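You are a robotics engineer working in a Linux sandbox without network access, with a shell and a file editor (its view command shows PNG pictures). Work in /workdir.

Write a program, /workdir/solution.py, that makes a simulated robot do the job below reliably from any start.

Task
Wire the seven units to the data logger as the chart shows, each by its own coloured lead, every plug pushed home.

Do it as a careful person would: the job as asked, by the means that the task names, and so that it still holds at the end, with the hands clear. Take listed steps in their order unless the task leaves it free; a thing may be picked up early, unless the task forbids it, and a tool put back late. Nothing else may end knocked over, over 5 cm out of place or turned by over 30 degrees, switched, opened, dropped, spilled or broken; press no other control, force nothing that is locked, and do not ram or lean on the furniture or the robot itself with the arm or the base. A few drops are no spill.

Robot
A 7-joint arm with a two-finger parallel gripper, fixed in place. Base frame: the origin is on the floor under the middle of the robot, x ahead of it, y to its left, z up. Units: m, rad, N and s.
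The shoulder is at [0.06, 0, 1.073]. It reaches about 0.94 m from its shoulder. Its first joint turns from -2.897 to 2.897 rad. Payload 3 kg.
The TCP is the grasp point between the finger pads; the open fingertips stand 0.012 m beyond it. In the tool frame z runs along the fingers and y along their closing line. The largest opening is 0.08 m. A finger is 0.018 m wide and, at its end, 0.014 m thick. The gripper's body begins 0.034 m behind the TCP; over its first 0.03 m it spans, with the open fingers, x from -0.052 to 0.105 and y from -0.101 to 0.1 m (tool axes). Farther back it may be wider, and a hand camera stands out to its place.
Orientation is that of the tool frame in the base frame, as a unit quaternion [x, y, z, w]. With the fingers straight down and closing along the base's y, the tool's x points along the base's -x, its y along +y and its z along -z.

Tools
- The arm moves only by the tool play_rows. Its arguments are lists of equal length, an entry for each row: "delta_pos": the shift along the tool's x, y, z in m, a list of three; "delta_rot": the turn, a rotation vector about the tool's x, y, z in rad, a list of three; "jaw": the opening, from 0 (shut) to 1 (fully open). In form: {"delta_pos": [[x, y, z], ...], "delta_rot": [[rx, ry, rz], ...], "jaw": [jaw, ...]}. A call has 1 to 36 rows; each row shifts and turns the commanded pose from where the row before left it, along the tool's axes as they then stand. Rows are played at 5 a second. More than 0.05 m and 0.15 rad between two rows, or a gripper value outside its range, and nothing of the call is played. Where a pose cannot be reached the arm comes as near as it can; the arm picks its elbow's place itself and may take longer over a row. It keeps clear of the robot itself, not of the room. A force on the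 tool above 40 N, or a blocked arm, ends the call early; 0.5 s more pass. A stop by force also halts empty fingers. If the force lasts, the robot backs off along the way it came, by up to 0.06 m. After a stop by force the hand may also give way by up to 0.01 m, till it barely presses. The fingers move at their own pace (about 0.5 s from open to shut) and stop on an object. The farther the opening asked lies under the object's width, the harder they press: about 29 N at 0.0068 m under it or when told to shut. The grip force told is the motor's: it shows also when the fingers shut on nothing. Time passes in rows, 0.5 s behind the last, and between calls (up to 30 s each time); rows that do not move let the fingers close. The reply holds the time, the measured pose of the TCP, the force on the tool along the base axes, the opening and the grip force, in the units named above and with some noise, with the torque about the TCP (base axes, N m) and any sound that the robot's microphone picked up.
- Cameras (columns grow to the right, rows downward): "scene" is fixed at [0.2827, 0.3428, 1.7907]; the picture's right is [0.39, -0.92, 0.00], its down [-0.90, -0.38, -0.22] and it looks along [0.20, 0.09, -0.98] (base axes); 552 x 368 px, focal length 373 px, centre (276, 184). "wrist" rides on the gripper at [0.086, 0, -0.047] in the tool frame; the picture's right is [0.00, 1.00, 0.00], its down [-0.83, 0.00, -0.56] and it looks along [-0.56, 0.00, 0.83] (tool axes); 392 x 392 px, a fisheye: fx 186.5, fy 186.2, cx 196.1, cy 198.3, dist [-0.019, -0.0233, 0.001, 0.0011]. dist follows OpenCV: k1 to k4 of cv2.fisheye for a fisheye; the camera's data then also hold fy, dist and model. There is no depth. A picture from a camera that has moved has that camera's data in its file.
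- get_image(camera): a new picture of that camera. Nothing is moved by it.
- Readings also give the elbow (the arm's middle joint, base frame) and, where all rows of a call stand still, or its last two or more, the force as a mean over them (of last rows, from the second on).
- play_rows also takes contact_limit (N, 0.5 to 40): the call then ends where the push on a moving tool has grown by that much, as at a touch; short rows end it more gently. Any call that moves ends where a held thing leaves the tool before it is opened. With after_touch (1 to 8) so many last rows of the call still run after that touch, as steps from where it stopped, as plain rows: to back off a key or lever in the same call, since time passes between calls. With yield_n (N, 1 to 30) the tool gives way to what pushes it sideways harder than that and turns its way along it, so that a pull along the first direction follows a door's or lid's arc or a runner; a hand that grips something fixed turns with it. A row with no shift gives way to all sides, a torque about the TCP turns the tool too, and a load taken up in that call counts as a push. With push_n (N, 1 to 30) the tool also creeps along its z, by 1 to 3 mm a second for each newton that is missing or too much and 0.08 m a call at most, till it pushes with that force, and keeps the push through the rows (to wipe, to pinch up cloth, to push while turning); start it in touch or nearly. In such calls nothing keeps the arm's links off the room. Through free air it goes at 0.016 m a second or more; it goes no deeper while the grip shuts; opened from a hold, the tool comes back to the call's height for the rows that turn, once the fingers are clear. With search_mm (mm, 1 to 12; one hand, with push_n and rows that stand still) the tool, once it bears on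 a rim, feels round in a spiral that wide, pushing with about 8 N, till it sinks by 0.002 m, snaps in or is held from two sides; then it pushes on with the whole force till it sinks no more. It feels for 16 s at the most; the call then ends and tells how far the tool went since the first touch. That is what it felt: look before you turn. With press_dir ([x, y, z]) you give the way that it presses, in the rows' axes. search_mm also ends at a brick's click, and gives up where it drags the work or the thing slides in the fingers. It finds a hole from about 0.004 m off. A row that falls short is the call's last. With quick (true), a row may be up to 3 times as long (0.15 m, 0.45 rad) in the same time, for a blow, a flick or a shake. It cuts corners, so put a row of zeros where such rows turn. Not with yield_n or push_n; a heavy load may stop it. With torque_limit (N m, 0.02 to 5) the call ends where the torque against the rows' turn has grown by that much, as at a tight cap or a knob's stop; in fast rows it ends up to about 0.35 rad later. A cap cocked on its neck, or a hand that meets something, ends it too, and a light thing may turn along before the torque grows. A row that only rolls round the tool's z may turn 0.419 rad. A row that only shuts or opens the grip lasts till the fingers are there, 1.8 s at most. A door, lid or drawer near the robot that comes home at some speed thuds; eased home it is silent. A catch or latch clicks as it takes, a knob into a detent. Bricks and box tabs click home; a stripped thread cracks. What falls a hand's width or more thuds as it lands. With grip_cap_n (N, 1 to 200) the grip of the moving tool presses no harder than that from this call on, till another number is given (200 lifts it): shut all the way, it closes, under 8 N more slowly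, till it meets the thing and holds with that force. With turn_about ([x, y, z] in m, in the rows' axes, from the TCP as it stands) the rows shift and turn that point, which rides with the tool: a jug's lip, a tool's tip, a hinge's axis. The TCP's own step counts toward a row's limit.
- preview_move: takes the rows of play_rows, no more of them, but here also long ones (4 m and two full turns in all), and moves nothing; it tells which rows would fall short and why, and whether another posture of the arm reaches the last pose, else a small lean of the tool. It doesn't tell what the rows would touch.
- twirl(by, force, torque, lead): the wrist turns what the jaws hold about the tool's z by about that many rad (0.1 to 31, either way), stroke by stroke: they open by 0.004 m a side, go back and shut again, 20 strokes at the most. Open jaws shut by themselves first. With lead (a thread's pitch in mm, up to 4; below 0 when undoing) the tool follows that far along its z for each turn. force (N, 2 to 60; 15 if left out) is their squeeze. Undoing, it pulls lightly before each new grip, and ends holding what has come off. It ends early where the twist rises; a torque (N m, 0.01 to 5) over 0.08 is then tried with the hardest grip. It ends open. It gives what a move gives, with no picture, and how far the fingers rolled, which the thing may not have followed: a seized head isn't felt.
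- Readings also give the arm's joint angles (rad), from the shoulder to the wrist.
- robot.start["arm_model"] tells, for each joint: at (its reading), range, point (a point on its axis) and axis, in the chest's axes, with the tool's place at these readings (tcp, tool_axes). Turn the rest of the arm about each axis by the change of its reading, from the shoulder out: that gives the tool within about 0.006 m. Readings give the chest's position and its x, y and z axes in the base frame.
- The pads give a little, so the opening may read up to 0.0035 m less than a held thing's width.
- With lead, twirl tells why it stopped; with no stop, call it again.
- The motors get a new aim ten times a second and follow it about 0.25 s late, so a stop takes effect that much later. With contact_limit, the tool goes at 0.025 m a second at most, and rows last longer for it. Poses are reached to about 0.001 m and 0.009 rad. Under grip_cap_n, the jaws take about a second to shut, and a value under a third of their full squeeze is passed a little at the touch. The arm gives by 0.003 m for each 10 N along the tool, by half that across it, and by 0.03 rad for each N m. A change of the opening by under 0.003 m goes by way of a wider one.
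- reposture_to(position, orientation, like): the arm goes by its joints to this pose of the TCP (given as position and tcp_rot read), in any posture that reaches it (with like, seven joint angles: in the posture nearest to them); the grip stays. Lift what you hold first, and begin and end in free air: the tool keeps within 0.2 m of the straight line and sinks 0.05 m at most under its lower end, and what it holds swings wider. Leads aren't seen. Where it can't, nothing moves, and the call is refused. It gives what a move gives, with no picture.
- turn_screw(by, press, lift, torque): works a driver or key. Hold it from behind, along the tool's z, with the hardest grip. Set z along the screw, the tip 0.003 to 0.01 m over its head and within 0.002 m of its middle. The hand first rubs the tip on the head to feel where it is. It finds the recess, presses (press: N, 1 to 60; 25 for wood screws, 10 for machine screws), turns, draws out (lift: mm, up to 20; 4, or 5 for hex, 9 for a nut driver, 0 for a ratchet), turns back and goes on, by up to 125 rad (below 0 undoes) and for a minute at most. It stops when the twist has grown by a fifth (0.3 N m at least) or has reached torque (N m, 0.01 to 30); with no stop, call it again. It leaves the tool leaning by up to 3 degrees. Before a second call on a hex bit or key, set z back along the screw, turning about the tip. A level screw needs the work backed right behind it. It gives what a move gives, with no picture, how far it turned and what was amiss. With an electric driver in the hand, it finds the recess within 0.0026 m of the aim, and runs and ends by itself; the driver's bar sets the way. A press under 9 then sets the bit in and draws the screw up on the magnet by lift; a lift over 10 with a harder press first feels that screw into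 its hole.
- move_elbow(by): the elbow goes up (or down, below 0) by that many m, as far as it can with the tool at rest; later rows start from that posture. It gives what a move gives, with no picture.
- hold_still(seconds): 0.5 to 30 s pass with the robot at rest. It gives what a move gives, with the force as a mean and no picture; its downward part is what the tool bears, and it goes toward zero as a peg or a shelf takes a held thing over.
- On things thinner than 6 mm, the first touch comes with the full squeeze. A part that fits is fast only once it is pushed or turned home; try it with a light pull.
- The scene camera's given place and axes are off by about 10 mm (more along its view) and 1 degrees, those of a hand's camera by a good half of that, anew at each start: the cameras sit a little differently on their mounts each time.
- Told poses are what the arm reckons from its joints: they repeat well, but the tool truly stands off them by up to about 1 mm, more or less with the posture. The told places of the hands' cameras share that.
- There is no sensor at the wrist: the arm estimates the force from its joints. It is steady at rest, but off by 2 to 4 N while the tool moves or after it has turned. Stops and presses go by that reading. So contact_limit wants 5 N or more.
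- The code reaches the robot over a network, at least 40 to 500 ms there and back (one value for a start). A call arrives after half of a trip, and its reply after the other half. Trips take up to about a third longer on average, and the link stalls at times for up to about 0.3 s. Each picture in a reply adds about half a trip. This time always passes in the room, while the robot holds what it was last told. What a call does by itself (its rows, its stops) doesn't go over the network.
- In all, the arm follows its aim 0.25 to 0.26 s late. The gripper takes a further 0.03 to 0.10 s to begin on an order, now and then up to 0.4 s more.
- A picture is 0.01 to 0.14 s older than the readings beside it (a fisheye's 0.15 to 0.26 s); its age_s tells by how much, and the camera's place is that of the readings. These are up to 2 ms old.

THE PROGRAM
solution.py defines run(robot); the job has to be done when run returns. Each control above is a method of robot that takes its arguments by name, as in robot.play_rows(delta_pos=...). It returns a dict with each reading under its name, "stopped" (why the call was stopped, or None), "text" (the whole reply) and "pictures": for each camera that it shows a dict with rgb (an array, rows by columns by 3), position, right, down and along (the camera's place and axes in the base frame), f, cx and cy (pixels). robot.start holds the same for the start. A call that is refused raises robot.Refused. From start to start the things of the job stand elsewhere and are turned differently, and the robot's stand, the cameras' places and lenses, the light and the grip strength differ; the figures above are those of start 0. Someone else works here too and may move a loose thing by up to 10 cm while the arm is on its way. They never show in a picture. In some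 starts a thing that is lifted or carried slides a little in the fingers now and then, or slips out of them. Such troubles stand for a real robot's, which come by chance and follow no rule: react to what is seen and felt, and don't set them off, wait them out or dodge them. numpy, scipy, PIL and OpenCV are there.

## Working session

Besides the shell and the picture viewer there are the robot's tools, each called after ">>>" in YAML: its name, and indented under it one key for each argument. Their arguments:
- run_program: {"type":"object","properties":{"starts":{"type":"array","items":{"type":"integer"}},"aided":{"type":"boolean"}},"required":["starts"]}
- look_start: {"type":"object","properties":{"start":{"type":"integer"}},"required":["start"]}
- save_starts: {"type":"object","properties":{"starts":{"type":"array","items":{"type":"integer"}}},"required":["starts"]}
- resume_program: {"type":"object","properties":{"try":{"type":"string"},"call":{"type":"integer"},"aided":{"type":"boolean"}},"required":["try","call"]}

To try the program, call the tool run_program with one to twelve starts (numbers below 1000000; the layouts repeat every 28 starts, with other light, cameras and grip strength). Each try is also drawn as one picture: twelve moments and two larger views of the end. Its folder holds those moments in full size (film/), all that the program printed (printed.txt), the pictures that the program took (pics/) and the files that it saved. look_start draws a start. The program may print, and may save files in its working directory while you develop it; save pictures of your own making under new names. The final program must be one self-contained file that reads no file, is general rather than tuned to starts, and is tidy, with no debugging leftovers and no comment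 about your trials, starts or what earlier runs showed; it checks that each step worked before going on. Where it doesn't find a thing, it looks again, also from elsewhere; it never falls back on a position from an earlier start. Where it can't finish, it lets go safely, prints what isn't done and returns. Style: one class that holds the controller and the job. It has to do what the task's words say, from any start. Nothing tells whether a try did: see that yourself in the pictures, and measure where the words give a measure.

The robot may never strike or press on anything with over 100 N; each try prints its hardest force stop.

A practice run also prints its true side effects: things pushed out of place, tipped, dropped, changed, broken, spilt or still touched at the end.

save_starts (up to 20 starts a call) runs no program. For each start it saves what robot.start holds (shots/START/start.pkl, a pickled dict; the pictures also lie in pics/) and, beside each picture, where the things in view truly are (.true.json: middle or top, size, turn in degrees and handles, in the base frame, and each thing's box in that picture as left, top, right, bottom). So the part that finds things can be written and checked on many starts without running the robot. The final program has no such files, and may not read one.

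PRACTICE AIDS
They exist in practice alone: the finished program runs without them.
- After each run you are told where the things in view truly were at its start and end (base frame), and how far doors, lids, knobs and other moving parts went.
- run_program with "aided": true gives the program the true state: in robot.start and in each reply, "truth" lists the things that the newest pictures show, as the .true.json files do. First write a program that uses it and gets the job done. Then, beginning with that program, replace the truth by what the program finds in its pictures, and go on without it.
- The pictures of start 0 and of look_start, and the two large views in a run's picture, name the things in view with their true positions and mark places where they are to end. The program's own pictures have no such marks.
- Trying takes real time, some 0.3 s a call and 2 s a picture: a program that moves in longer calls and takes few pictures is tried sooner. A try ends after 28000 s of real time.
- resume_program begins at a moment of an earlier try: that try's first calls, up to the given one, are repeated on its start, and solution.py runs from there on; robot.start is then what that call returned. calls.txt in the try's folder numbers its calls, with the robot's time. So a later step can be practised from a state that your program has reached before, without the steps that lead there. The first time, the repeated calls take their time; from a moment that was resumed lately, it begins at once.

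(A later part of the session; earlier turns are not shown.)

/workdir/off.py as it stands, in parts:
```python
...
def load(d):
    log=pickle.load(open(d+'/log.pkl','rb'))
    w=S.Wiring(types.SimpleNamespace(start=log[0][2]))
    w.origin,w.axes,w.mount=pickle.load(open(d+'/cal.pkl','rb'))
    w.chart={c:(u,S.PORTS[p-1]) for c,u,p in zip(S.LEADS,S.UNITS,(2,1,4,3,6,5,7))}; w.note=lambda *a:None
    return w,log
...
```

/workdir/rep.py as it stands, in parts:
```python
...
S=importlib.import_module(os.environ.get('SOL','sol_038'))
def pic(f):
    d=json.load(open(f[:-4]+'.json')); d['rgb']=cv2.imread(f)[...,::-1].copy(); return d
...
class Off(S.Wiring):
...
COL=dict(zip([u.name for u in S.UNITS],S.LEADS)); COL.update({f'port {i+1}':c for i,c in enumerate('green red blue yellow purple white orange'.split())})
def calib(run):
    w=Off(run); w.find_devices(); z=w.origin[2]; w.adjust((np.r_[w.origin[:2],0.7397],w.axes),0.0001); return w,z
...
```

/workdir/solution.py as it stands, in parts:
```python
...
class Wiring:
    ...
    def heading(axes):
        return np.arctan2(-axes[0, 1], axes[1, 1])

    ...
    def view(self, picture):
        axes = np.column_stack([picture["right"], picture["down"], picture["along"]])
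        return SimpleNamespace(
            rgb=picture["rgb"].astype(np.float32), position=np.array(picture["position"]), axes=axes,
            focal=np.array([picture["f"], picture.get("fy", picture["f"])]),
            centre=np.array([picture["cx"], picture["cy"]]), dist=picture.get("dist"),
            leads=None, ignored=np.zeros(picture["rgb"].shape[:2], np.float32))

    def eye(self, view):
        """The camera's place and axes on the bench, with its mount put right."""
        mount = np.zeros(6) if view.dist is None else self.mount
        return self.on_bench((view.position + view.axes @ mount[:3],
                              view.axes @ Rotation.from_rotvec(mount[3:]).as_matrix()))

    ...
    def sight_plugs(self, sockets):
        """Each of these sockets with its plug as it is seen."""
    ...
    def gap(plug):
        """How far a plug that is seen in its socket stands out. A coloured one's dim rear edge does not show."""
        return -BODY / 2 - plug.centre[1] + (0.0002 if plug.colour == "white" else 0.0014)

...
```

View /workdir/v/end.png

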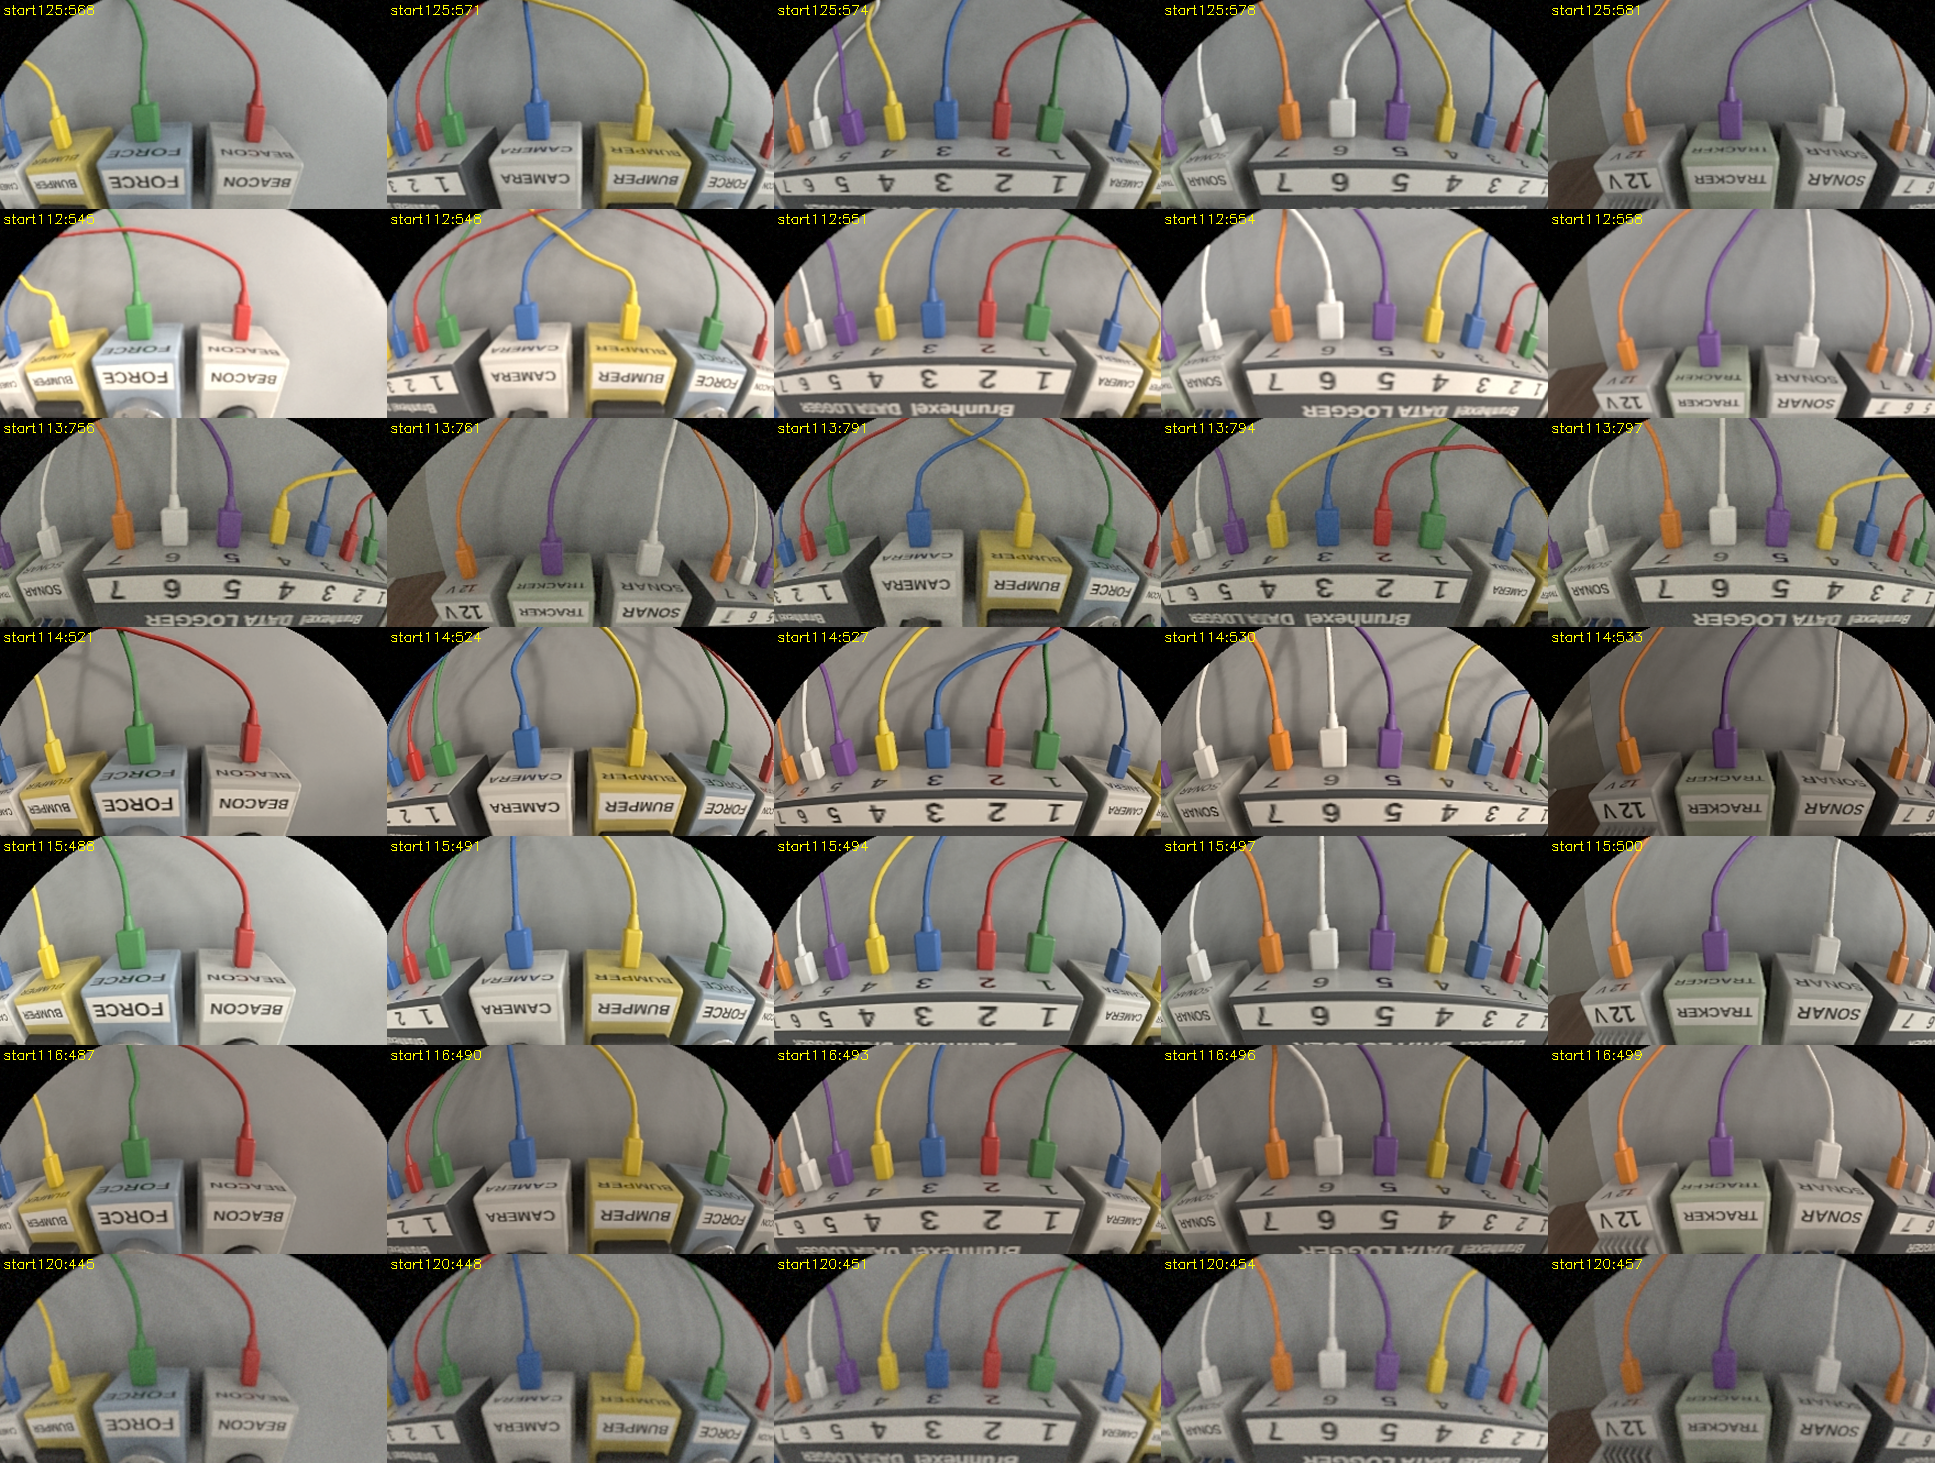

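```bash
cd /workdir && cp sol_041.py solution.py && cat > rep2.py <<'EOF'
from rep import *
def one2(run):
    w,z=calib(run); w.filled={s:COL[s.name] for s in S.UNITS+S.PORTS}
    views={}
    for f in w.fs[-22:]:
        v=w.view(pic(f)); e=w.eye(v)[0]
        for x in S.SEAT_STATIONS:
            if abs(e[0]-x)<0.045 and abs(e[2]-0.18)<0.015 and -0.11<e[1]<-0.04 and abs(w.eye(v)[1][0,2])<0.1: views[x]=f
    return run,(w.origin,w.axes,w.mount),views
if __name__=='__main__':
    runs=sorted(os.path.basename(r) for p in sys.argv[1:] for r in glob.glob(f'runs/{p}*'))
    with Pool(2) as p: res=p.map(one2,runs)
    pickle.dump(res,open('seatviews.pkl','wb'))
EOF
OMP_NUM_THREADS=1 python3 rep2.py 038 039 041
cat > rep3.py <<'EOF'
from rep import *
R=pickle.load(open('seatviews.pkl','rb'))
def one3(r):
    run,cal,views=r; w=Off(run); w.origin,w.axes,w.mount=cal; w.filled={s:COL[s.name] for s in S.UNITS+S.PORTS}
    w.hover=lambda eye,tilt: w.view(pic(views[eye[0]]))
    seen=w.sight_plugs(S.UNITS+S.PORTS)
    return run,[(1000*(seen[s].centre-0.02*seen[s].axes[:,1]-[s.x,0,0])[0],1000*w.gap(seen[s]),np.degrees(w.heading(seen[s].axes))) for s in S.UNITS+S.PORTS]
if __name__=='__main__':
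    with Pool(2) as p: res=p.map(one3,[r for r in R if '121' not in r[0]])
    print(' '*14,' '.join(f'{s.name[:6]:>6}' for s in S.UNITS+S.PORTS))
    for run,l in res: print(f'{run:14}',' '.join(f'{a:6.1f}' for a,g,h in l))
    A=np.array([l for _,l in res]); print('median        ',' '.join(f'{a:6.1f}' for a in np.median(A[...,0],0)))
EOF
OMP_NUM_THREADS=1 python3 rep3.py; grep -n "def plug_parts" -A45 solution.py
```

```text
               BEACON  FORCE BUMPER CAMERA  SONAR TRACKE   12 V port 1 port 2 port 3 port 4 port 5 port 6 port 7
038_start104      0.2    0.0   -0.6   -0.6   -1.2   -0.2   -0.1   -0.2   -0.5   -0.6   -0.2    0.0    0.2    0.6
038_start105     -0.4   -0.6    0.2   -0.2   -0.2   -0.4   -0.2   -0.4   -0.6   -0.3   -0.1   -0.4   -0.5   -0.0
038_start106     -0.2    0.1   -0.2   -0.2   -0.3   -0.1   -0.1   -0.6   -0.4   -0.1   -0.4   -0.2   -0.2   -0.2
038_start107     -0.4   -0.4    0.3   -0.2   -1.0   -0.5   -0.7   -0.6   -0.5   -0.6   -0.5   -0.3   -0.9   -0.8
038_start108     -0.5   -0.5   -0.3   -0.3   -1.0   -0.4   -0.2   -0.2   -0.4   -0.3   -0.3   -0.4   -0.1   -0.3
038_start109     -0.3   -0.2   -0.4   -0.3   -0.7   -0.5   -0.5   -0.8   -0.7   -0.4   -0.1   -0.1    0.2   -0.3
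038_start94      -0.3    0.1    0.3   -0.3   -1.1   -1.9   -0.2   -0.7   -0.9   -0.5   -0.3   -0.7   -0.6   -0.2
038_start95      -0.2    0.0   -0.2   -0.4   -0.4    1.1   -0.3   -0.5   -0.6   -0.4   -0.3   -0.4   -0.2    0.0
039_start102     -0.2    1.1   -0.1   -0.5   -1.1   -0.4   -0.2   -0.7   -0.7   -0.4   -0.3   -0.6   -0.3   -0.0
039_start103      0.1    0.6    0.3   -0.4   -0.7   -0.1   -0.4   -0.2   -0.7   -0.5   -0.4   -0.4    0.1   -0.1
039_start110     -0.1   -0.5   -0.8   -0.0   -0.5   -0.6   -0.2   -0.6   -0.3   -0.4   -0.4   -0.5   -0.7   -0.3
039_start111     -0.1    0.0    0.9    0.5   -0.0   -0.2   -0.1   -0.2   -0.1    0.2   -0.2    0.3    0.2    0.1
039_start89      -0.3   -0.1   -0.3   -0.2   -0.7   -0.3   -0.2   -0.4   -0.5   -0.5   -0.5   -0.2   -0.0   -0.4
039_start90      -0.1    0.2   -0.2   -0.0   -1.2   -0.5   -0.3   -0.4   -0.7   -0.5   -0.5   -0.4   -0.3   -0.3
039_start91      -0.0   -0.2   -0.1   -0.1   -0.8   -0.3   -0.1   -0.3   -0.7   -0.3   -0.3   -0.3   -0.2   -0.0
039_start96      -0.5   -0.4   -0.9   -0.5   -0.7   -0.7   -0.4   -0.2   -1.0   -1.0   -0.5   -0.4    0.3   -0.2
041_start112      0.0    0.0   -0.5   -0.1   -0.9   -0.3   -0.2   -0.6   -0.7   -0.1   -0.3   -0.3   -0.3   -0.3
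041_start113      0.7    0.5   -0.0   -0.4   -0.2   -0.3   -0.3   -0.1   -0.5   -0.4   -0.8   -0.3   -0.3   -0.1
041_start114     -0.2   -0.3    0.0   -0.2   -1.2   -0.3   -0.1    0.0   -1.6   -0.8   -0.4   -0.4   -0.9   -0.2
041_start115     -0.3    0.0    0.1   -0.1   -1.1    0.1   -0.1   -0.3   -0.5   -0.4   -0.2   -0.0   -0.4   -0.0
041_start116     -0.1   -0.1    0.4   -0.0   -1.1   -0.8   -0.4   -0.4   -1.0   -0.4   -0.5   -0.0   -0.2   -0.3
041_start120     -0.3   -0.0   -0.3   -0.2   -0.5   -0.2   -0.1   -0.7   -0.8   -0.3   -0.3   -0.5   -0.1   -0.0
041_start125     -0.2    0.2    0.5   -0.0    1.1   -0.2   -0.3   -0.1   -0.8   -0.0    0.6   -0.3   -0.3   -0.1
median           -0.2    0.0   -0.1   -0.2   -0.7   -0.3   -0.2   -0.4   -0.7   -0.4   -0.3   -0.3   -0.2   -0.2
497:    def plug_parts(colour):
498-        """Corners of what surely shows a plug's colour (body, sleeve), of what may, and of its tip."""
499-        kind = LEADS[colour]
500-        half = np.array([kind.width, BODY, kind.height]) / 2
501-        body = np.array([signs * (half - BEVEL * (1 - edge))
502-                         for signs in product((-1, 1), repeat=3) for edge in np.eye(3)])
503-
504-        def cone(*rings):
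505-            return np.array([[radius * np.cos(a), -BODY / 2 - back, radius * np.sin(a)]
506-                             for a in np.arange(8) * np.pi / 4 for radius, back in rings])
507-
508-        lit = body[body[:, 2] > 0] if colour == "white" else body
509-        tip = np.array(list(product((-0.5, 0.5), (0, 1), (-0.5, 0.5)))) * [kind.mouth[0], kind.tip, kind.mouth[1]]
510-        return lit, cone((0.002, 0), (0.001, 0.016)), body, cone((0.0045, 0), (0.004, 0.02)), tip + BODY / 2 * AHEAD
511-
512-    def outside(self, view, points, pixels):
513-        """How far the pixels lie outside the outline of a convex part."""
514-        corners = self.project(view, points)
515-        corners = corners[cv2.convexHull(corners.astype(np.float32), returnPoints=False)[:, 0]]
516-        normals = (np.roll(corners, -1, 0) - corners)[:, ::-1] * [1, -1]
517-        normals /= np.linalg.norm(normals, axis=1, keepdims=True) + 1e-9
518-        return (pixels @ normals.T - (corners * normals).sum(1)).max(1)
519-
520-    def shape(self, view, parts):
521-        """A mask of the pixels that convex parts, each given by its corners, take up in a picture."""
522-        mask = np.zeros(view.rgb.shape[:2], np.float32)
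523-        for part in parts:
524-            corners = self.project(view, part).reshape(-1, 2)
525-            if corners.min() > -1000:
526-                cv2.fillConvexPoly(mask, cv2.convexHull(np.int32(corners * 16)), 1, shift=4)
527-        return mask
528-
529-    def outline(self, view, plugs, parts=slice(2, 4)):
530-        return self.shape(view, [plug.centre + part @ plug.axes.T
531-                                 for plug in plugs for part in self.plug_parts(plug.colour)[parts]])
532-
533-    def hidden(self, view, colour, others=()):
534-        """How surely other leads or the other plugs hide each pixel."""
535-        masks = [mask for other, mask in self.lead_masks(view).items() if other != colour]
536-        return cv2.dilate(np.max(masks + [self.outline(view, others), view.ignored], 0), np.ones((2, 2)))
537-
538-    def patch(self, view, plug, others):
539-        """The pixels round a plug, how much they show of its lead and how little they are hidden."""
540-        middle = self.project(view, plug.centre)
541-        reach = 0.033 * view.focal[0] / np.linalg.norm(plug.centre - self.eye(view)[0])
542-        rows, columns = np.indices(view.rgb.shape[:2])
```

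```bash
cd /workdir; ls; ls src; wc -l src/*.py; cat final.py; cat mky.py; cat mk.sh
```

```text
__pycache__
big.py
brief.sh
cal0.pkl
endpics.py
endpics2.py
final.py
geo.py
lib0.py
lib1.py
mk.sh
mkx.py
mky.py
mont.py
off.py
pics
rep.py
rep2.py
rep3.py
runs
seatviews.pkl
seq.py
sheet.py
shots
sol_038.py
sol_041.py
solution.py
sq.py
src
src_011
src_012
src_016
src_018
src_032
src_037
src_old
start0
t1.py
t10.py
t11.py
t12.py
t13.py
t14.py
t15.py
t16.py
t17.py
t18.py
t19.py
t2.py
t20.py
t21.py
t22.py
t23.py
t24.py
t25.py
t26.py
t27.py
t28.py
t29.py
t3.py
t30.py
t31.py
t32.py
t33.py
t34.py
t35.py
t36.py
t37.py
t38.py
t39.py
t4.py
t40.py
t41.py
t42.py
t43.py
t44.py
t45.py
t46.py
t47.py
t48.py
t49.py
t5.py
t6.py
t7.py
t8.py
t9.py
tr.py
v
a_head.py
b_motion.py
c_camera.py
d_locate.py
e_chart.py
f_plugs.py
g_map.py
h_take.py
i_insert.py
j_job.py
x1.py
x2.py
x3.py
x4.py
x5.py
xx.py
y0.py
y1.py
y2.py
y3.py
y4.py
zdev.py
    86 src/a_head.py
   108 src/b_motion.py
    42 src/c_camera.py
   155 src/d_locate.py
    70 src/e_chart.py
   201 src/f_plugs.py
   122 src/g_map.py
   389 src/h_take.py
   110 src/i_insert.py
   168 src/j_job.py
    14 src/x1.py
     9 src/x2.py
    25 src/x3.py
    11 src/x4.py
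     7 src/x5.py
    39 src/xx.py
    79 src/y0.py
    10 src/y1.py
    15 src/y2.py
     2 src/y3.py
    25 src/y4.py
    58 src/zdev.py
  1745 total
import glob,re,py_compile,sys
parts=[open(p).read().strip('\n') for p in sorted(glob.glob('src/[a-w]_*.py'))]
s='\n\n'.join(parts)
s=re.sub(r'^ *self\.note\(.*\)\n','',s+'\n',flags=re.M)
assert 'self.note' not in s
s=s.rstrip('\n')+'\n\n\ndef run(robot):\n    Wiring(robot).work()\n'
out=sys.argv[1] if len(sys.argv)>1 else 'solution.py'
open(out,'w').write(s); py_compile.compile(out,doraise=True)
print(len(s.splitlines()),'lines')
for i,l in enumerate(s.splitlines(),1):
    if len(l)>120: print(i,len(l),l.strip()[:60])
names=set(re.findall(r'\b[A-Z][A-Z_]+\b',s.split('class Wiring')[0]))|set(re.findall(r'def (\w+)',s))
print('used once:',[n for n in names if len(re.findall(r'\b'+n+r'\b',s))<2])
# mky.py RUN exp : experiment resumed from an unaided run, calibration replayed from its pictures
import sys,numpy as np,subprocess
import rep
run,exp=sys.argv[1],sys.argv[2]
w,_=rep.calib(run); cal=[w.origin.tolist(),w.axes.tolist(),w.mount.tolist()]
open('src/xx.py','w').write(f'''
CAL={cal}; COL={rep.COL}
def run(robot):
    import contextlib, sys
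    rec=Rec(robot); w=Dev(rec)
    w.origin,w.axes,w.mount=map(np.array,CAL); w.jaw=min(robot.start['width']/0.08,1)
    global by
    by={{s.name:s for s in UNITS+PORTS}}; w.filled={{by[n]:c for n,c in COL.items()}}
    w.chart={{c:tuple(by[n] for n in COL if COL[n]==c) for c in LEADS}}
    with open('dev.txt','w',buffering=1) as f, contextlib.redirect_stdout(f):
        try: w.note('found'); experiment(w)
        except Exception: traceback.print_exc(file=sys.stdout)
        finally: rec.save()
    print(open('dev.txt').read()[-5000:])
'''+open(f'src/{exp}.py').read())
subprocess.run(['./mk.sh','xx'])
#!/bin/bash
cd /workdir; cat src/[a-w]_*.py src/zdev.py src/$1.py > solution.py; python3 -m py_compile solution.py
```

```bash
cd /workdir; cat src/j_job.py
```

```text
    # ---------------------------------------------------------------- the job

    def open_ends(self, colour):
        return sorted((socket for socket in self.chart[colour] if socket not in self.filled), key=lambda end: end.x)

    def course(self, colour):
        """Points along the V in which a lead will come to lie."""
        left, right = sorted(socket.x for socket in self.chart[colour])
        depth = 0.045 + np.sqrt(0.22 ** 2 - min(right - left, 0.4) ** 2 / 4)
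        corners = np.array([[left, 0], [left, -0.048], [(left + right) / 2, -depth], [right, -0.048], [right, 0]])
        return np.vstack([np.linspace(a, b, 30) for a, b in zip(corners, corners[1:])])

    def plan_order(self, scene):
        """The order of the leads in which each is least hindered by those before it and those after it."""
        harm = dict.fromkeys(permutations(LEADS, 2), 0.0)
        for plug in scene.plugs:
            beside = self.footprint(plug, 0.014, 0.02, 0.018)
            cable = self.stroke([plug.centre] + [place for place, _ in self.trace(scene, plug)], 1)
            for other, cover in scene.cover.items():
                if other != plug.colour:
                    harm[plug.colour, other] += min((cover * beside).sum() / 300, 0.6) + (cover * cable).sum() / 10
                    gap = np.linalg.norm(self.course(other) - plug.centre[:2], axis=1).min()
                    harm[other, plug.colour] += np.interp(gap, (0.015, 0.035, 0.07), (1, 0.3, 0))
        order = min(permutations(LEADS), key=lambda order: sum(harm[pair] for pair in combinations(order, 2)))
        self.note("order", order, {pair: harm[pair] for pair in combinations(order, 2) if harm[pair] > 0.2})
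        return order

    def socket_for(self, plug, twins):
        """The open socket that suits a plug best, and what it costs to cross its twin or to shut that in."""
        def bother(socket):
            other = [end for end in self.chart[plug.colour] if end != socket][0]
            return sum(3 * ((twin.centre[0] - plug.centre[0]) * (other.x - socket.x) < 0)
                       + 6 * (abs(twin.centre[0] - socket.x) < 0.04 and twin.centre[1] > -0.075) for twin in twins)

        socket = min(self.open_ends(plug.colour), key=lambda socket: bother(socket) - abs(socket.x - plug.centre[0]))
        return socket, bother(socket)

    def choices(self, scene, plug, path, twins=()):
        """The ways to go on with a free plug, each with its cost: to plug it in, or to draw it out first."""
        socket, bother = self.socket_for(plug, twins)
        areas = self.clutter(scene, plug, path)
        grip = self.plan_grip(plug, areas) if plug.match else None
        draw = self.plan_draw(plug, path, areas) if not grip or grip.cost + bother + len(self.missed) > 2.5 else None
        self.note("plan", scene, plug, grip, draw and draw[0], socket)
        merit = 10 * abs(socket.x - plug.centre[0]) * (not bother) - 10 * max(0.8 - plug.match, 0)
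        if grip:
            yield grip.cost + bother + len(self.missed) - merit, partial(self.plug_in, scene, plug, path, grip, socket)
        if draw:
            yield draw[0].cost + 2 + 1.5 * len(self.laid) - merit, partial(self.draw_out, scene, plug, *draw)

    def plug_in(self, scene, plug, path, grip, socket):
        tilt, roll = self.stance(socket)
        held = self.take(scene, plug, path, grip, tilt)
        self.moved(plug)
        self.carry(held, socket, roll)
        self.insert(held, socket, tilt, roll)
        self.laid, self.missed, self.upsets = [], [], 0

    def advance(self, colour):
        """One attempt to put a free plug of the lead into one of its open sockets, or to free a plug for that."""
        view, choices = self.seek(colour), []
        if view:
            scene = self.survey(view)
            plugs = [self.refit(scene, plug, *scene.views) for plug in scene.plugs if plug.colour == colour]
            self.note("refit", scene, *plugs)
            for plug in plugs:
                path, twins = self.own_cable(scene, plug), [twin for twin in plugs if twin is not plug]
                if plug.match > 0.45 and plug.centre[2] < 0.017:
                    choices += self.choices(scene, plug, path, twins)
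                elif plug.match > 0.3 and len(path) > 10:
                    choices += self.choices(scene, plug._replace(match=0), path)
        if not choices:
            scene = self.survey_table()
            for plug, path in self.loose_ends(scene, colour):
                choices += self.choices(scene, plug, path)
        if not choices:
            raise self.Failed(f"no hold was found on the {colour} lead")
        min(choices, key=lambda choice: choice[0])[1]()

    def sight_plugs(self, sockets):
        """Each of these sockets with its plug as it is seen."""
        seen = {}
        for x in SEAT_STATIONS:
            near = [socket for socket in sockets if min(SEAT_STATIONS, key=lambda at: abs(at - socket.x)) == x]
            view = self.hover([x, -0.06, 0.18], 0.1) if near else None
            for socket in near:
                home = self.seated(socket, self.filled[socket])
                # A face may have the plug's own colour, so the fit goes by the plug's rear end.
                face = self.grid(socket.x + np.linspace(-0.04, 0.04, 5), 0.0, [0, SOCKET_Z, HOUSING_Z])
                rear = home._replace(centre=home.centre - 0.006 * AHEAD)
                view.ignored = self.shape(view, [face]) * (1 - self.outline(view, [rear]))
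                seen[socket] = self.fit_plug([view], self.fit_plug([view], home, IN_SOCKET), COCKED)
                self.note("seat", view, socket, seen[socket])
        return seen

    @staticmethod
    def gap(plug):
        """How far a plug that is seen in its socket stands out. A coloured one's dim rear edge does not show."""
        return -BODY / 2 - plug.centre[1] + (0.0002 if plug.colour == "white" else 0.0014)

    def stands_out(self, plug, pushed):
        """Whether a plug looks not home. One that was just pushed to its stop is allowed the picture's whole error."""
        gap, skew = (0.0025, 0.12) if pushed else (0.001, 0.085)
        return self.gap(plug) > gap or abs(self.heading(plug.axes)) > skew

    def inspect(self):
        """Look at the plugs in their sockets: push home those that stand out, strike off those that are gone."""
        self.sounds, doubtful, pushed = [], list(self.filled), set()
        for last in (False, False, False, True):
            self.loose = {}
            for socket, plug in self.sight_plugs(doubtful).items():
                if plug.match < 0.3:
                    print(f"the {plug.colour} plug has come out of {socket.name}")
                    del self.filled[socket]
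                    self.lying.append(plug._replace(centre=self.seated(socket, plug.colour).centre - 0.06 * AHEAD))
                elif self.stands_out(plug, socket in pushed):
                    self.loose[socket] = plug
            if last or not self.loose:
                return
            for socket, plug in self.loose.items():
                try:
                    self.press_home(socket, -BODY / 2 - self.gap(plug))
                    pushed.add(socket)
                except self.Failed as why:
                    print(why)
                self.let_go()
            doubtful = [socket for socket in self.filled if any(abs(socket.x - other.x) < 0.05 for other in self.loose)]

    def wire(self, order):
        """Plug in lead after lead; one that keeps failing waits until the others have had their turn."""
        tries, last, inspected = Counter(), None, False
        while True:
            waiting = [colour for colour in order if self.open_ends(colour) and tries[colour] < TRIES]
            if inspected and not waiting and "pop" not in self.sounds:
                return
            inspected = not waiting or "pop" in self.sounds
            try:
                if inspected:
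                    self.inspect()
                    continue
                colour = min(waiting, key=lambda colour: tries[colour] // 8)
                if colour != last:
                    self.laid, self.missed, last = [], [], colour
                tries[colour] += 1
                self.advance(colour)
            except (self.Failed, self.robot.Refused) as why:
                print(why)
                self.put_down()

    def work(self):
        try:
            self.find_devices()
            self.read_chart()
            scene = self.survey_table()
            self.feel_table(scene)
            self.note("found")
            self.wire(self.plan_order(scene))
        except (self.Failed, self.robot.Refused) as why:
            print(why)
            self.put_down()
        self.move((np.r_[self.place[:2], max(self.place[2], 0.2)], None, FAST), jaw=0.08, rest=1)
        if not self.chart:
            print("Not done: no unit is wired.")
        for colour in self.chart:
            for socket in self.open_ends(colour):
                print(f"Not done: the {colour} lead is not plugged into {socket.name}.")
        for socket, plug in self.loose.items():
            print(f"Not done: the {plug.colour} plug does not look fully home in {socket.name}.")
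```

```bash
cd /workdir; cat src/a_head.py src/b_motion.py src/c_camera.py
```

```text
"""Wire seven units to a data logger, each by its own coloured lead.

Places are given in the bench frame: x runs along the row of devices, y into their front
faces and z up from the table, with the origin under the logger's middle port.
"""
from collections import Counter, namedtuple
from functools import partial
from itertools import combinations, permutations, product
from types import SimpleNamespace

import cv2
import numpy as np
from scipy.ndimage import map_coordinates
from scipy.optimize import least_squares, linear_sum_assignment
from scipy.spatial.transform import Rotation

UP = np.array([0.0, 0.0, 1.0])
AHEAD = np.array([0.0, 1.0, 0.0])

# The equipment. A kind of plug: its body, the length of its metal tip and its socket's mouth.
Kind = namedtuple("Kind", "width height tip mouth round")
JACK = Kind(0.012, 0.012, 0.014, (0.0044, 0.0044), True)
BARREL = Kind(0.013, 0.013, 0.011, (0.0064, 0.0064), True)
FLAT = Kind(0.018, 0.012, 0.009, (0.0133, 0.0057), False)
TALL = Kind(0.016, 0.014, 0.013, (0.0132, 0.0091), False)
BODY, SLEEVE, BEVEL, CABLE = 0.028, 0.010, 0.0012, 0.47
LEADS = {"red": JACK, "green": FLAT, "yellow": JACK, "blue": TALL,
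         "white": FLAT, "purple": TALL, "orange": BARREL}
HUES = {"red": 2, "orange": 23, "yellow": 46, "green": 123, "blue": 220, "purple": 270}
Plug = namedtuple("Plug", "colour centre axes match")
Socket = namedtuple("Socket", "name x kind")
UNITS = [Socket("BEACON", -0.4125, JACK), Socket("FORCE", -0.3375, FLAT),
         Socket("BUMPER", -0.2625, JACK), Socket("CAMERA", -0.1875, TALL),
         Socket("SONAR", 0.1875, FLAT), Socket("TRACKER", 0.2625, TALL),
         Socket("12 V", 0.3375, BARREL)]
PORTS = [Socket(f"port {i + 1}", 0.038 * (i - 3), kind)
         for i, kind in enumerate((FLAT, JACK, TALL, JACK, TALL, FLAT, BARREL))]
SOCKET_Z, HOUSING_Z = 0.040, 0.076
USUAL_TABLE_Z, TABLE_FRONT, TABLE_END = 0.74, -0.31, 0.37

# The chart: where its board stands, and its layout in pixels once it is set straight.
CHART_FOOT, CHART_LEAN = 0.16, 0.45
PITCH, LETTER_SIZE, DIGIT_SIZE, BAR = 40, 21, 25, (240, 390)
NAME_COLUMN, PORT_COLUMN = slice(20, 236), slice(500, 610)
CHART_VIEWS = [((0, -0.03, 0.27), 0.8), ((0.03, -0.01, 0.26), 0.9), ((-0.04, -0.01, 0.26), 0.9),
               ((0, -0.08, 0.25), 0.8), ((0.06, -0.05, 0.28), 0.8), ((-0.07, -0.05, 0.28), 0.8)]

CAMERA, FINGER, FINGERTIP = np.array([0.086, 0, -0.047]), 0.015, 0.012
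TILT, UPRIGHT, FLIPPED = 0.24, 0.05, 2.3
FAST, SLOW = 0.045, 0.004
PINCH_Z, GRIP_Z, CARRY_Z = 0.0135, 0.016, 0.075
HEADROOM, ASIDE = 0.02, [-0.04, -0.03, -0.02, -0.01, 0.01, 0.02, 0.03, 0.04]
LIFT_REACH = 0.05
HOVER_Y = -0.125
TRIES = 24
SOCKET_VIEWS = [((0, -0.10, 0.12), 0, 0.25), ((0, -0.06, 0.10), 0.6, 0.3), ((0, -0.07, 0.13), 0, -0.1),
                ((0, -0.06, 0.10), -0.6, 0.3), ((0.21, -0.09, 0.10), 0, 0.25), ((-0.3, -0.08, 0.10), 0, 0.25),
                ((0, -0.06, 0.13), 0, 0.65)]
STATIONS = [(-0.33, -0.15), (-0.05, -0.15), (0.22, -0.15)]
CORNERS = [(-0.19, -0.1), (0.09, -0.1), (0.3, -0.24), (0.05, -0.27), (-0.22, -0.27), (-0.48, -0.2)]
SEAT_STATIONS = (-0.375, -0.225, -0.06, 0.06, 0.25)
# How far a plug may be shifted and turned, in its own axes, from where it is thought to be.
FLAT_ON_TABLE, LIFTED = [0.01, 0.01, 0, 0, 0, 0.8], [0.004, 0.004, 0.004, 0.1, 0, 0.1]
IN_SOCKET, COCKED = [0.0005, 0.004, 0.001, 0.02, 0, 0], [0.002, 0.001, 0, 0, 0, 0.1]
# Maps of the table have a cell for each square millimetre.
MAP_CORNER, MAP_SHAPE = np.array([-0.7, -0.42]), (480, 1200)
HEIGHTS = np.arange(-0.0055, 0.065, 0.004)
Grip = namedtuple("Grip", "cost place heading width opening shallow run aside floor")
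Hold = namedtuple("Hold", "cost grip back pointing")


class Wiring:
    class Failed(Exception):
        """A step that did not work."""

    def __init__(self, robot):
        self.robot = robot
        self.reply = robot.start
        self.origin, self.axes = np.array([0.0, 0.0, USUAL_TABLE_Z]), np.eye(3)
        self.mount = np.zeros(6)
        self.jaw = 1.0
        self.aim = self.measured()
        self.chart, self.filled, self.loose = {}, {}, {}
        self.sights, self.lying, self.missed, self.laid, self.sounds = [], [], [], [], []
        self.upsets = 0

    # ---------------------------------------------------------------- moving

    @staticmethod
    def forward(heading):
        return np.array([-np.sin(heading), np.cos(heading), 0.0])

    @staticmethod
    def level(heading):
        return Rotation.from_rotvec(heading * UP).as_matrix()

    @staticmethod
    def heading(axes):
        return np.arctan2(-axes[0, 1], axes[1, 1])

    @staticmethod
    def hand(heading=0.0, tilt=TILT):
        """The tool's axes: fingers down and leaning ahead by tilt, the camera behind them."""
        turn = Rotation.from_euler("xz", [tilt, heading]).as_matrix()
        return turn @ np.array([[0.0, -1.0, 0.0], [-1.0, 0.0, 0.0], [0.0, 0.0, -1.0]])

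    def measured(self):
        return np.array(self.reply["position"]), Rotation.from_quat(self.reply["tcp_rot"]).as_matrix()

    def measured_place(self):
        return self.on_bench(self.measured())[0]

    def on_bench(self, pose):
        return (pose[0] - self.origin) @ self.axes, self.axes.T @ pose[1]

    @property
    def place(self):
        return self.on_bench(self.aim)[0]

    @property
    def turn(self):
        return self.on_bench(self.aim)[1]

    def rows(self, legs):
        """Rows through the legs (place, axes or None, step), and the pose where they end."""
        place, turn = self.on_bench(self.aim)
        shifts, turns = [], []
        for goal, axes, step in legs:
            way = np.asarray(goal, float) - place
            spin = np.zeros(3) if axes is None else Rotation.from_matrix(turn.T @ axes).as_rotvec()
            count = int(np.ceil(max(1, np.linalg.norm(way) / step, np.linalg.norm(spin) / 0.14)))
            for _ in range(count):
                shifts.append((way @ turn / count).tolist())
                turns.append((spin / count).tolist())
                turn = turn @ Rotation.from_rotvec(spin / count).as_matrix()
            place = place + way
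        return shifts, turns, (self.origin + self.axes @ place, self.axes @ turn)

    def move(self, *legs, jaw=None, rest=0, **options):
        """Play the legs, then rest rows. Tells whether nothing stopped the arm."""
        if jaw is not None:
            self.jaw = float(np.clip(jaw / 0.08, 0, 1))
        shifts, turns, end = self.rows(legs)
        shifts, turns = shifts + [[0, 0, 0]] * rest, turns + [[0, 0, 0]] * rest
        for i in range(0, len(shifts), 36):
            part = slice(i, i + 36)
            self.reply = self.robot.play_rows(delta_pos=shifts[part], delta_rot=turns[part],
                                              jaw=[self.jaw] * len(shifts[part]), **options)
            self.sounds += [word for line in self.reply["text"].splitlines() if line.startswith("heard")
                            for word in ("snap", "pop") if word in line]
            if self.reply["stopped"]:
                self.aim = self.measured()
                return False
        self.aim = end
        place, turn = self.measured()
        free = np.linalg.norm(self.reply["wrist_force"]) < 5
        astray = np.linalg.norm(place - end[0]) > 0.0015 or np.abs(turn - end[1]).max() > 0.015
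        if free and astray:
            self.aim = place, turn
        return True

    def reaches(self, goal, axes, as_it_stands=False):
        """Whether the arm reaches a pose, in any posture or in the one that it has."""
        shifts, turns, _ = self.rows([(goal, axes, 0.1)])
        text = self.robot.preview_move(delta_pos=shifts, delta_rot=turns, jaw=[self.jaw] * len(shifts))["text"]
        return "fall short" not in text or ("another posture" in text and not as_it_stands)

    def flipped(self):
        """Whether the wrist has turned over, as it may where it passes straight; it then cannot point down."""
        return abs(self.reply["joint angles"][4]) > FLIPPED

    def unflip(self):
        """Rise into free air, leaning ahead as the flipped wrist can, and take the arm's first posture again."""
        here, first = self.place, self.robot.start
        self.move((np.r_[here[:2], max(here[2], 0.2)], self.hand(0, 0.75), FAST), ([here[0], -0.12, 0.28], None, FAST))
        self.reply = self.robot.reposture_to(position=first["position"], orientation=first["tcp_rot"],
                                             like=first["joint angles"])
        self.aim = self.measured()
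        self.note("unflip")

    def travel(self, goal, axes, clear=0.11, **options):
        """Go to a pose by way of a height that clears the leads."""
        goal = np.asarray(goal, float)
        for _ in range(2):
            if self.flipped():
                self.unflip()
            here = self.place
            legs = [(np.r_[here[:2], clear], None, FAST)] if here[2] < clear - 0.005 else []
            if goal[2] < clear - 0.005:
                legs.append((np.r_[goal[:2], clear], axes, FAST))
            if not self.move(*legs, (goal, axes, FAST), **options):
                raise self.Failed("the arm was stopped on its way")
            if not self.flipped():
                return
    # ---------------------------------------------------------------- pictures

    def look(self, camera="wrist"):
        return self.view(self.robot.get_image(camera=camera)["pictures"][camera])

    def view(self, picture):
        axes = np.column_stack([picture["right"], picture["down"], picture["along"]])
        return SimpleNamespace(
            rgb=picture["rgb"].astype(np.float32), position=np.array(picture["position"]), axes=axes,
            focal=np.array([picture["f"], picture.get("fy", picture["f"])]),
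            centre=np.array([picture["cx"], picture["cy"]]), dist=picture.get("dist"),
            leads=None, ignored=np.zeros(picture["rgb"].shape[:2], np.float32))

    def eye(self, view):
        """The camera's place and axes on the bench, with its mount put right."""
        mount = np.zeros(6) if view.dist is None else self.mount
        return self.on_bench((view.position + view.axes @ mount[:3],
                              view.axes @ Rotation.from_rotvec(mount[3:]).as_matrix()))

    def project(self, view, points):
        """Pixels of bench points; those out of sight come to lie far outside the picture."""
        place, axes = self.eye(view)
        local = (np.asarray(points, float) - place) @ axes
        if view.dist is None:
            scale, seen = 1 / np.maximum(local[..., 2], 1e-3), local[..., 2] > 0.05
        else:
            off = np.maximum(np.hypot(local[..., 0], local[..., 1]), 1e-9)
            angle = np.arctan2(off, local[..., 2])
            scale = angle * np.polyval([*view.dist[::-1], 1], angle ** 2) / off
            seen = angle < 1.06
        pixels = view.centre + view.focal * local[..., :2] * scale[..., None]
        return np.where(seen[..., None], pixels, -1000.0)

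    @staticmethod
    def pick(image, pixels, method=cv2.INTER_LINEAR):
        return cv2.remap(image, pixels.astype(np.float32), None, method)

    @staticmethod
    def grid(xs, ys, zs):
        """Bench points on a lattice, without the axes that hold a single value."""
        return np.squeeze(np.stack(np.meshgrid(xs, ys, zs, indexing="ij"), -1).transpose(2, 1, 0, 3))
```

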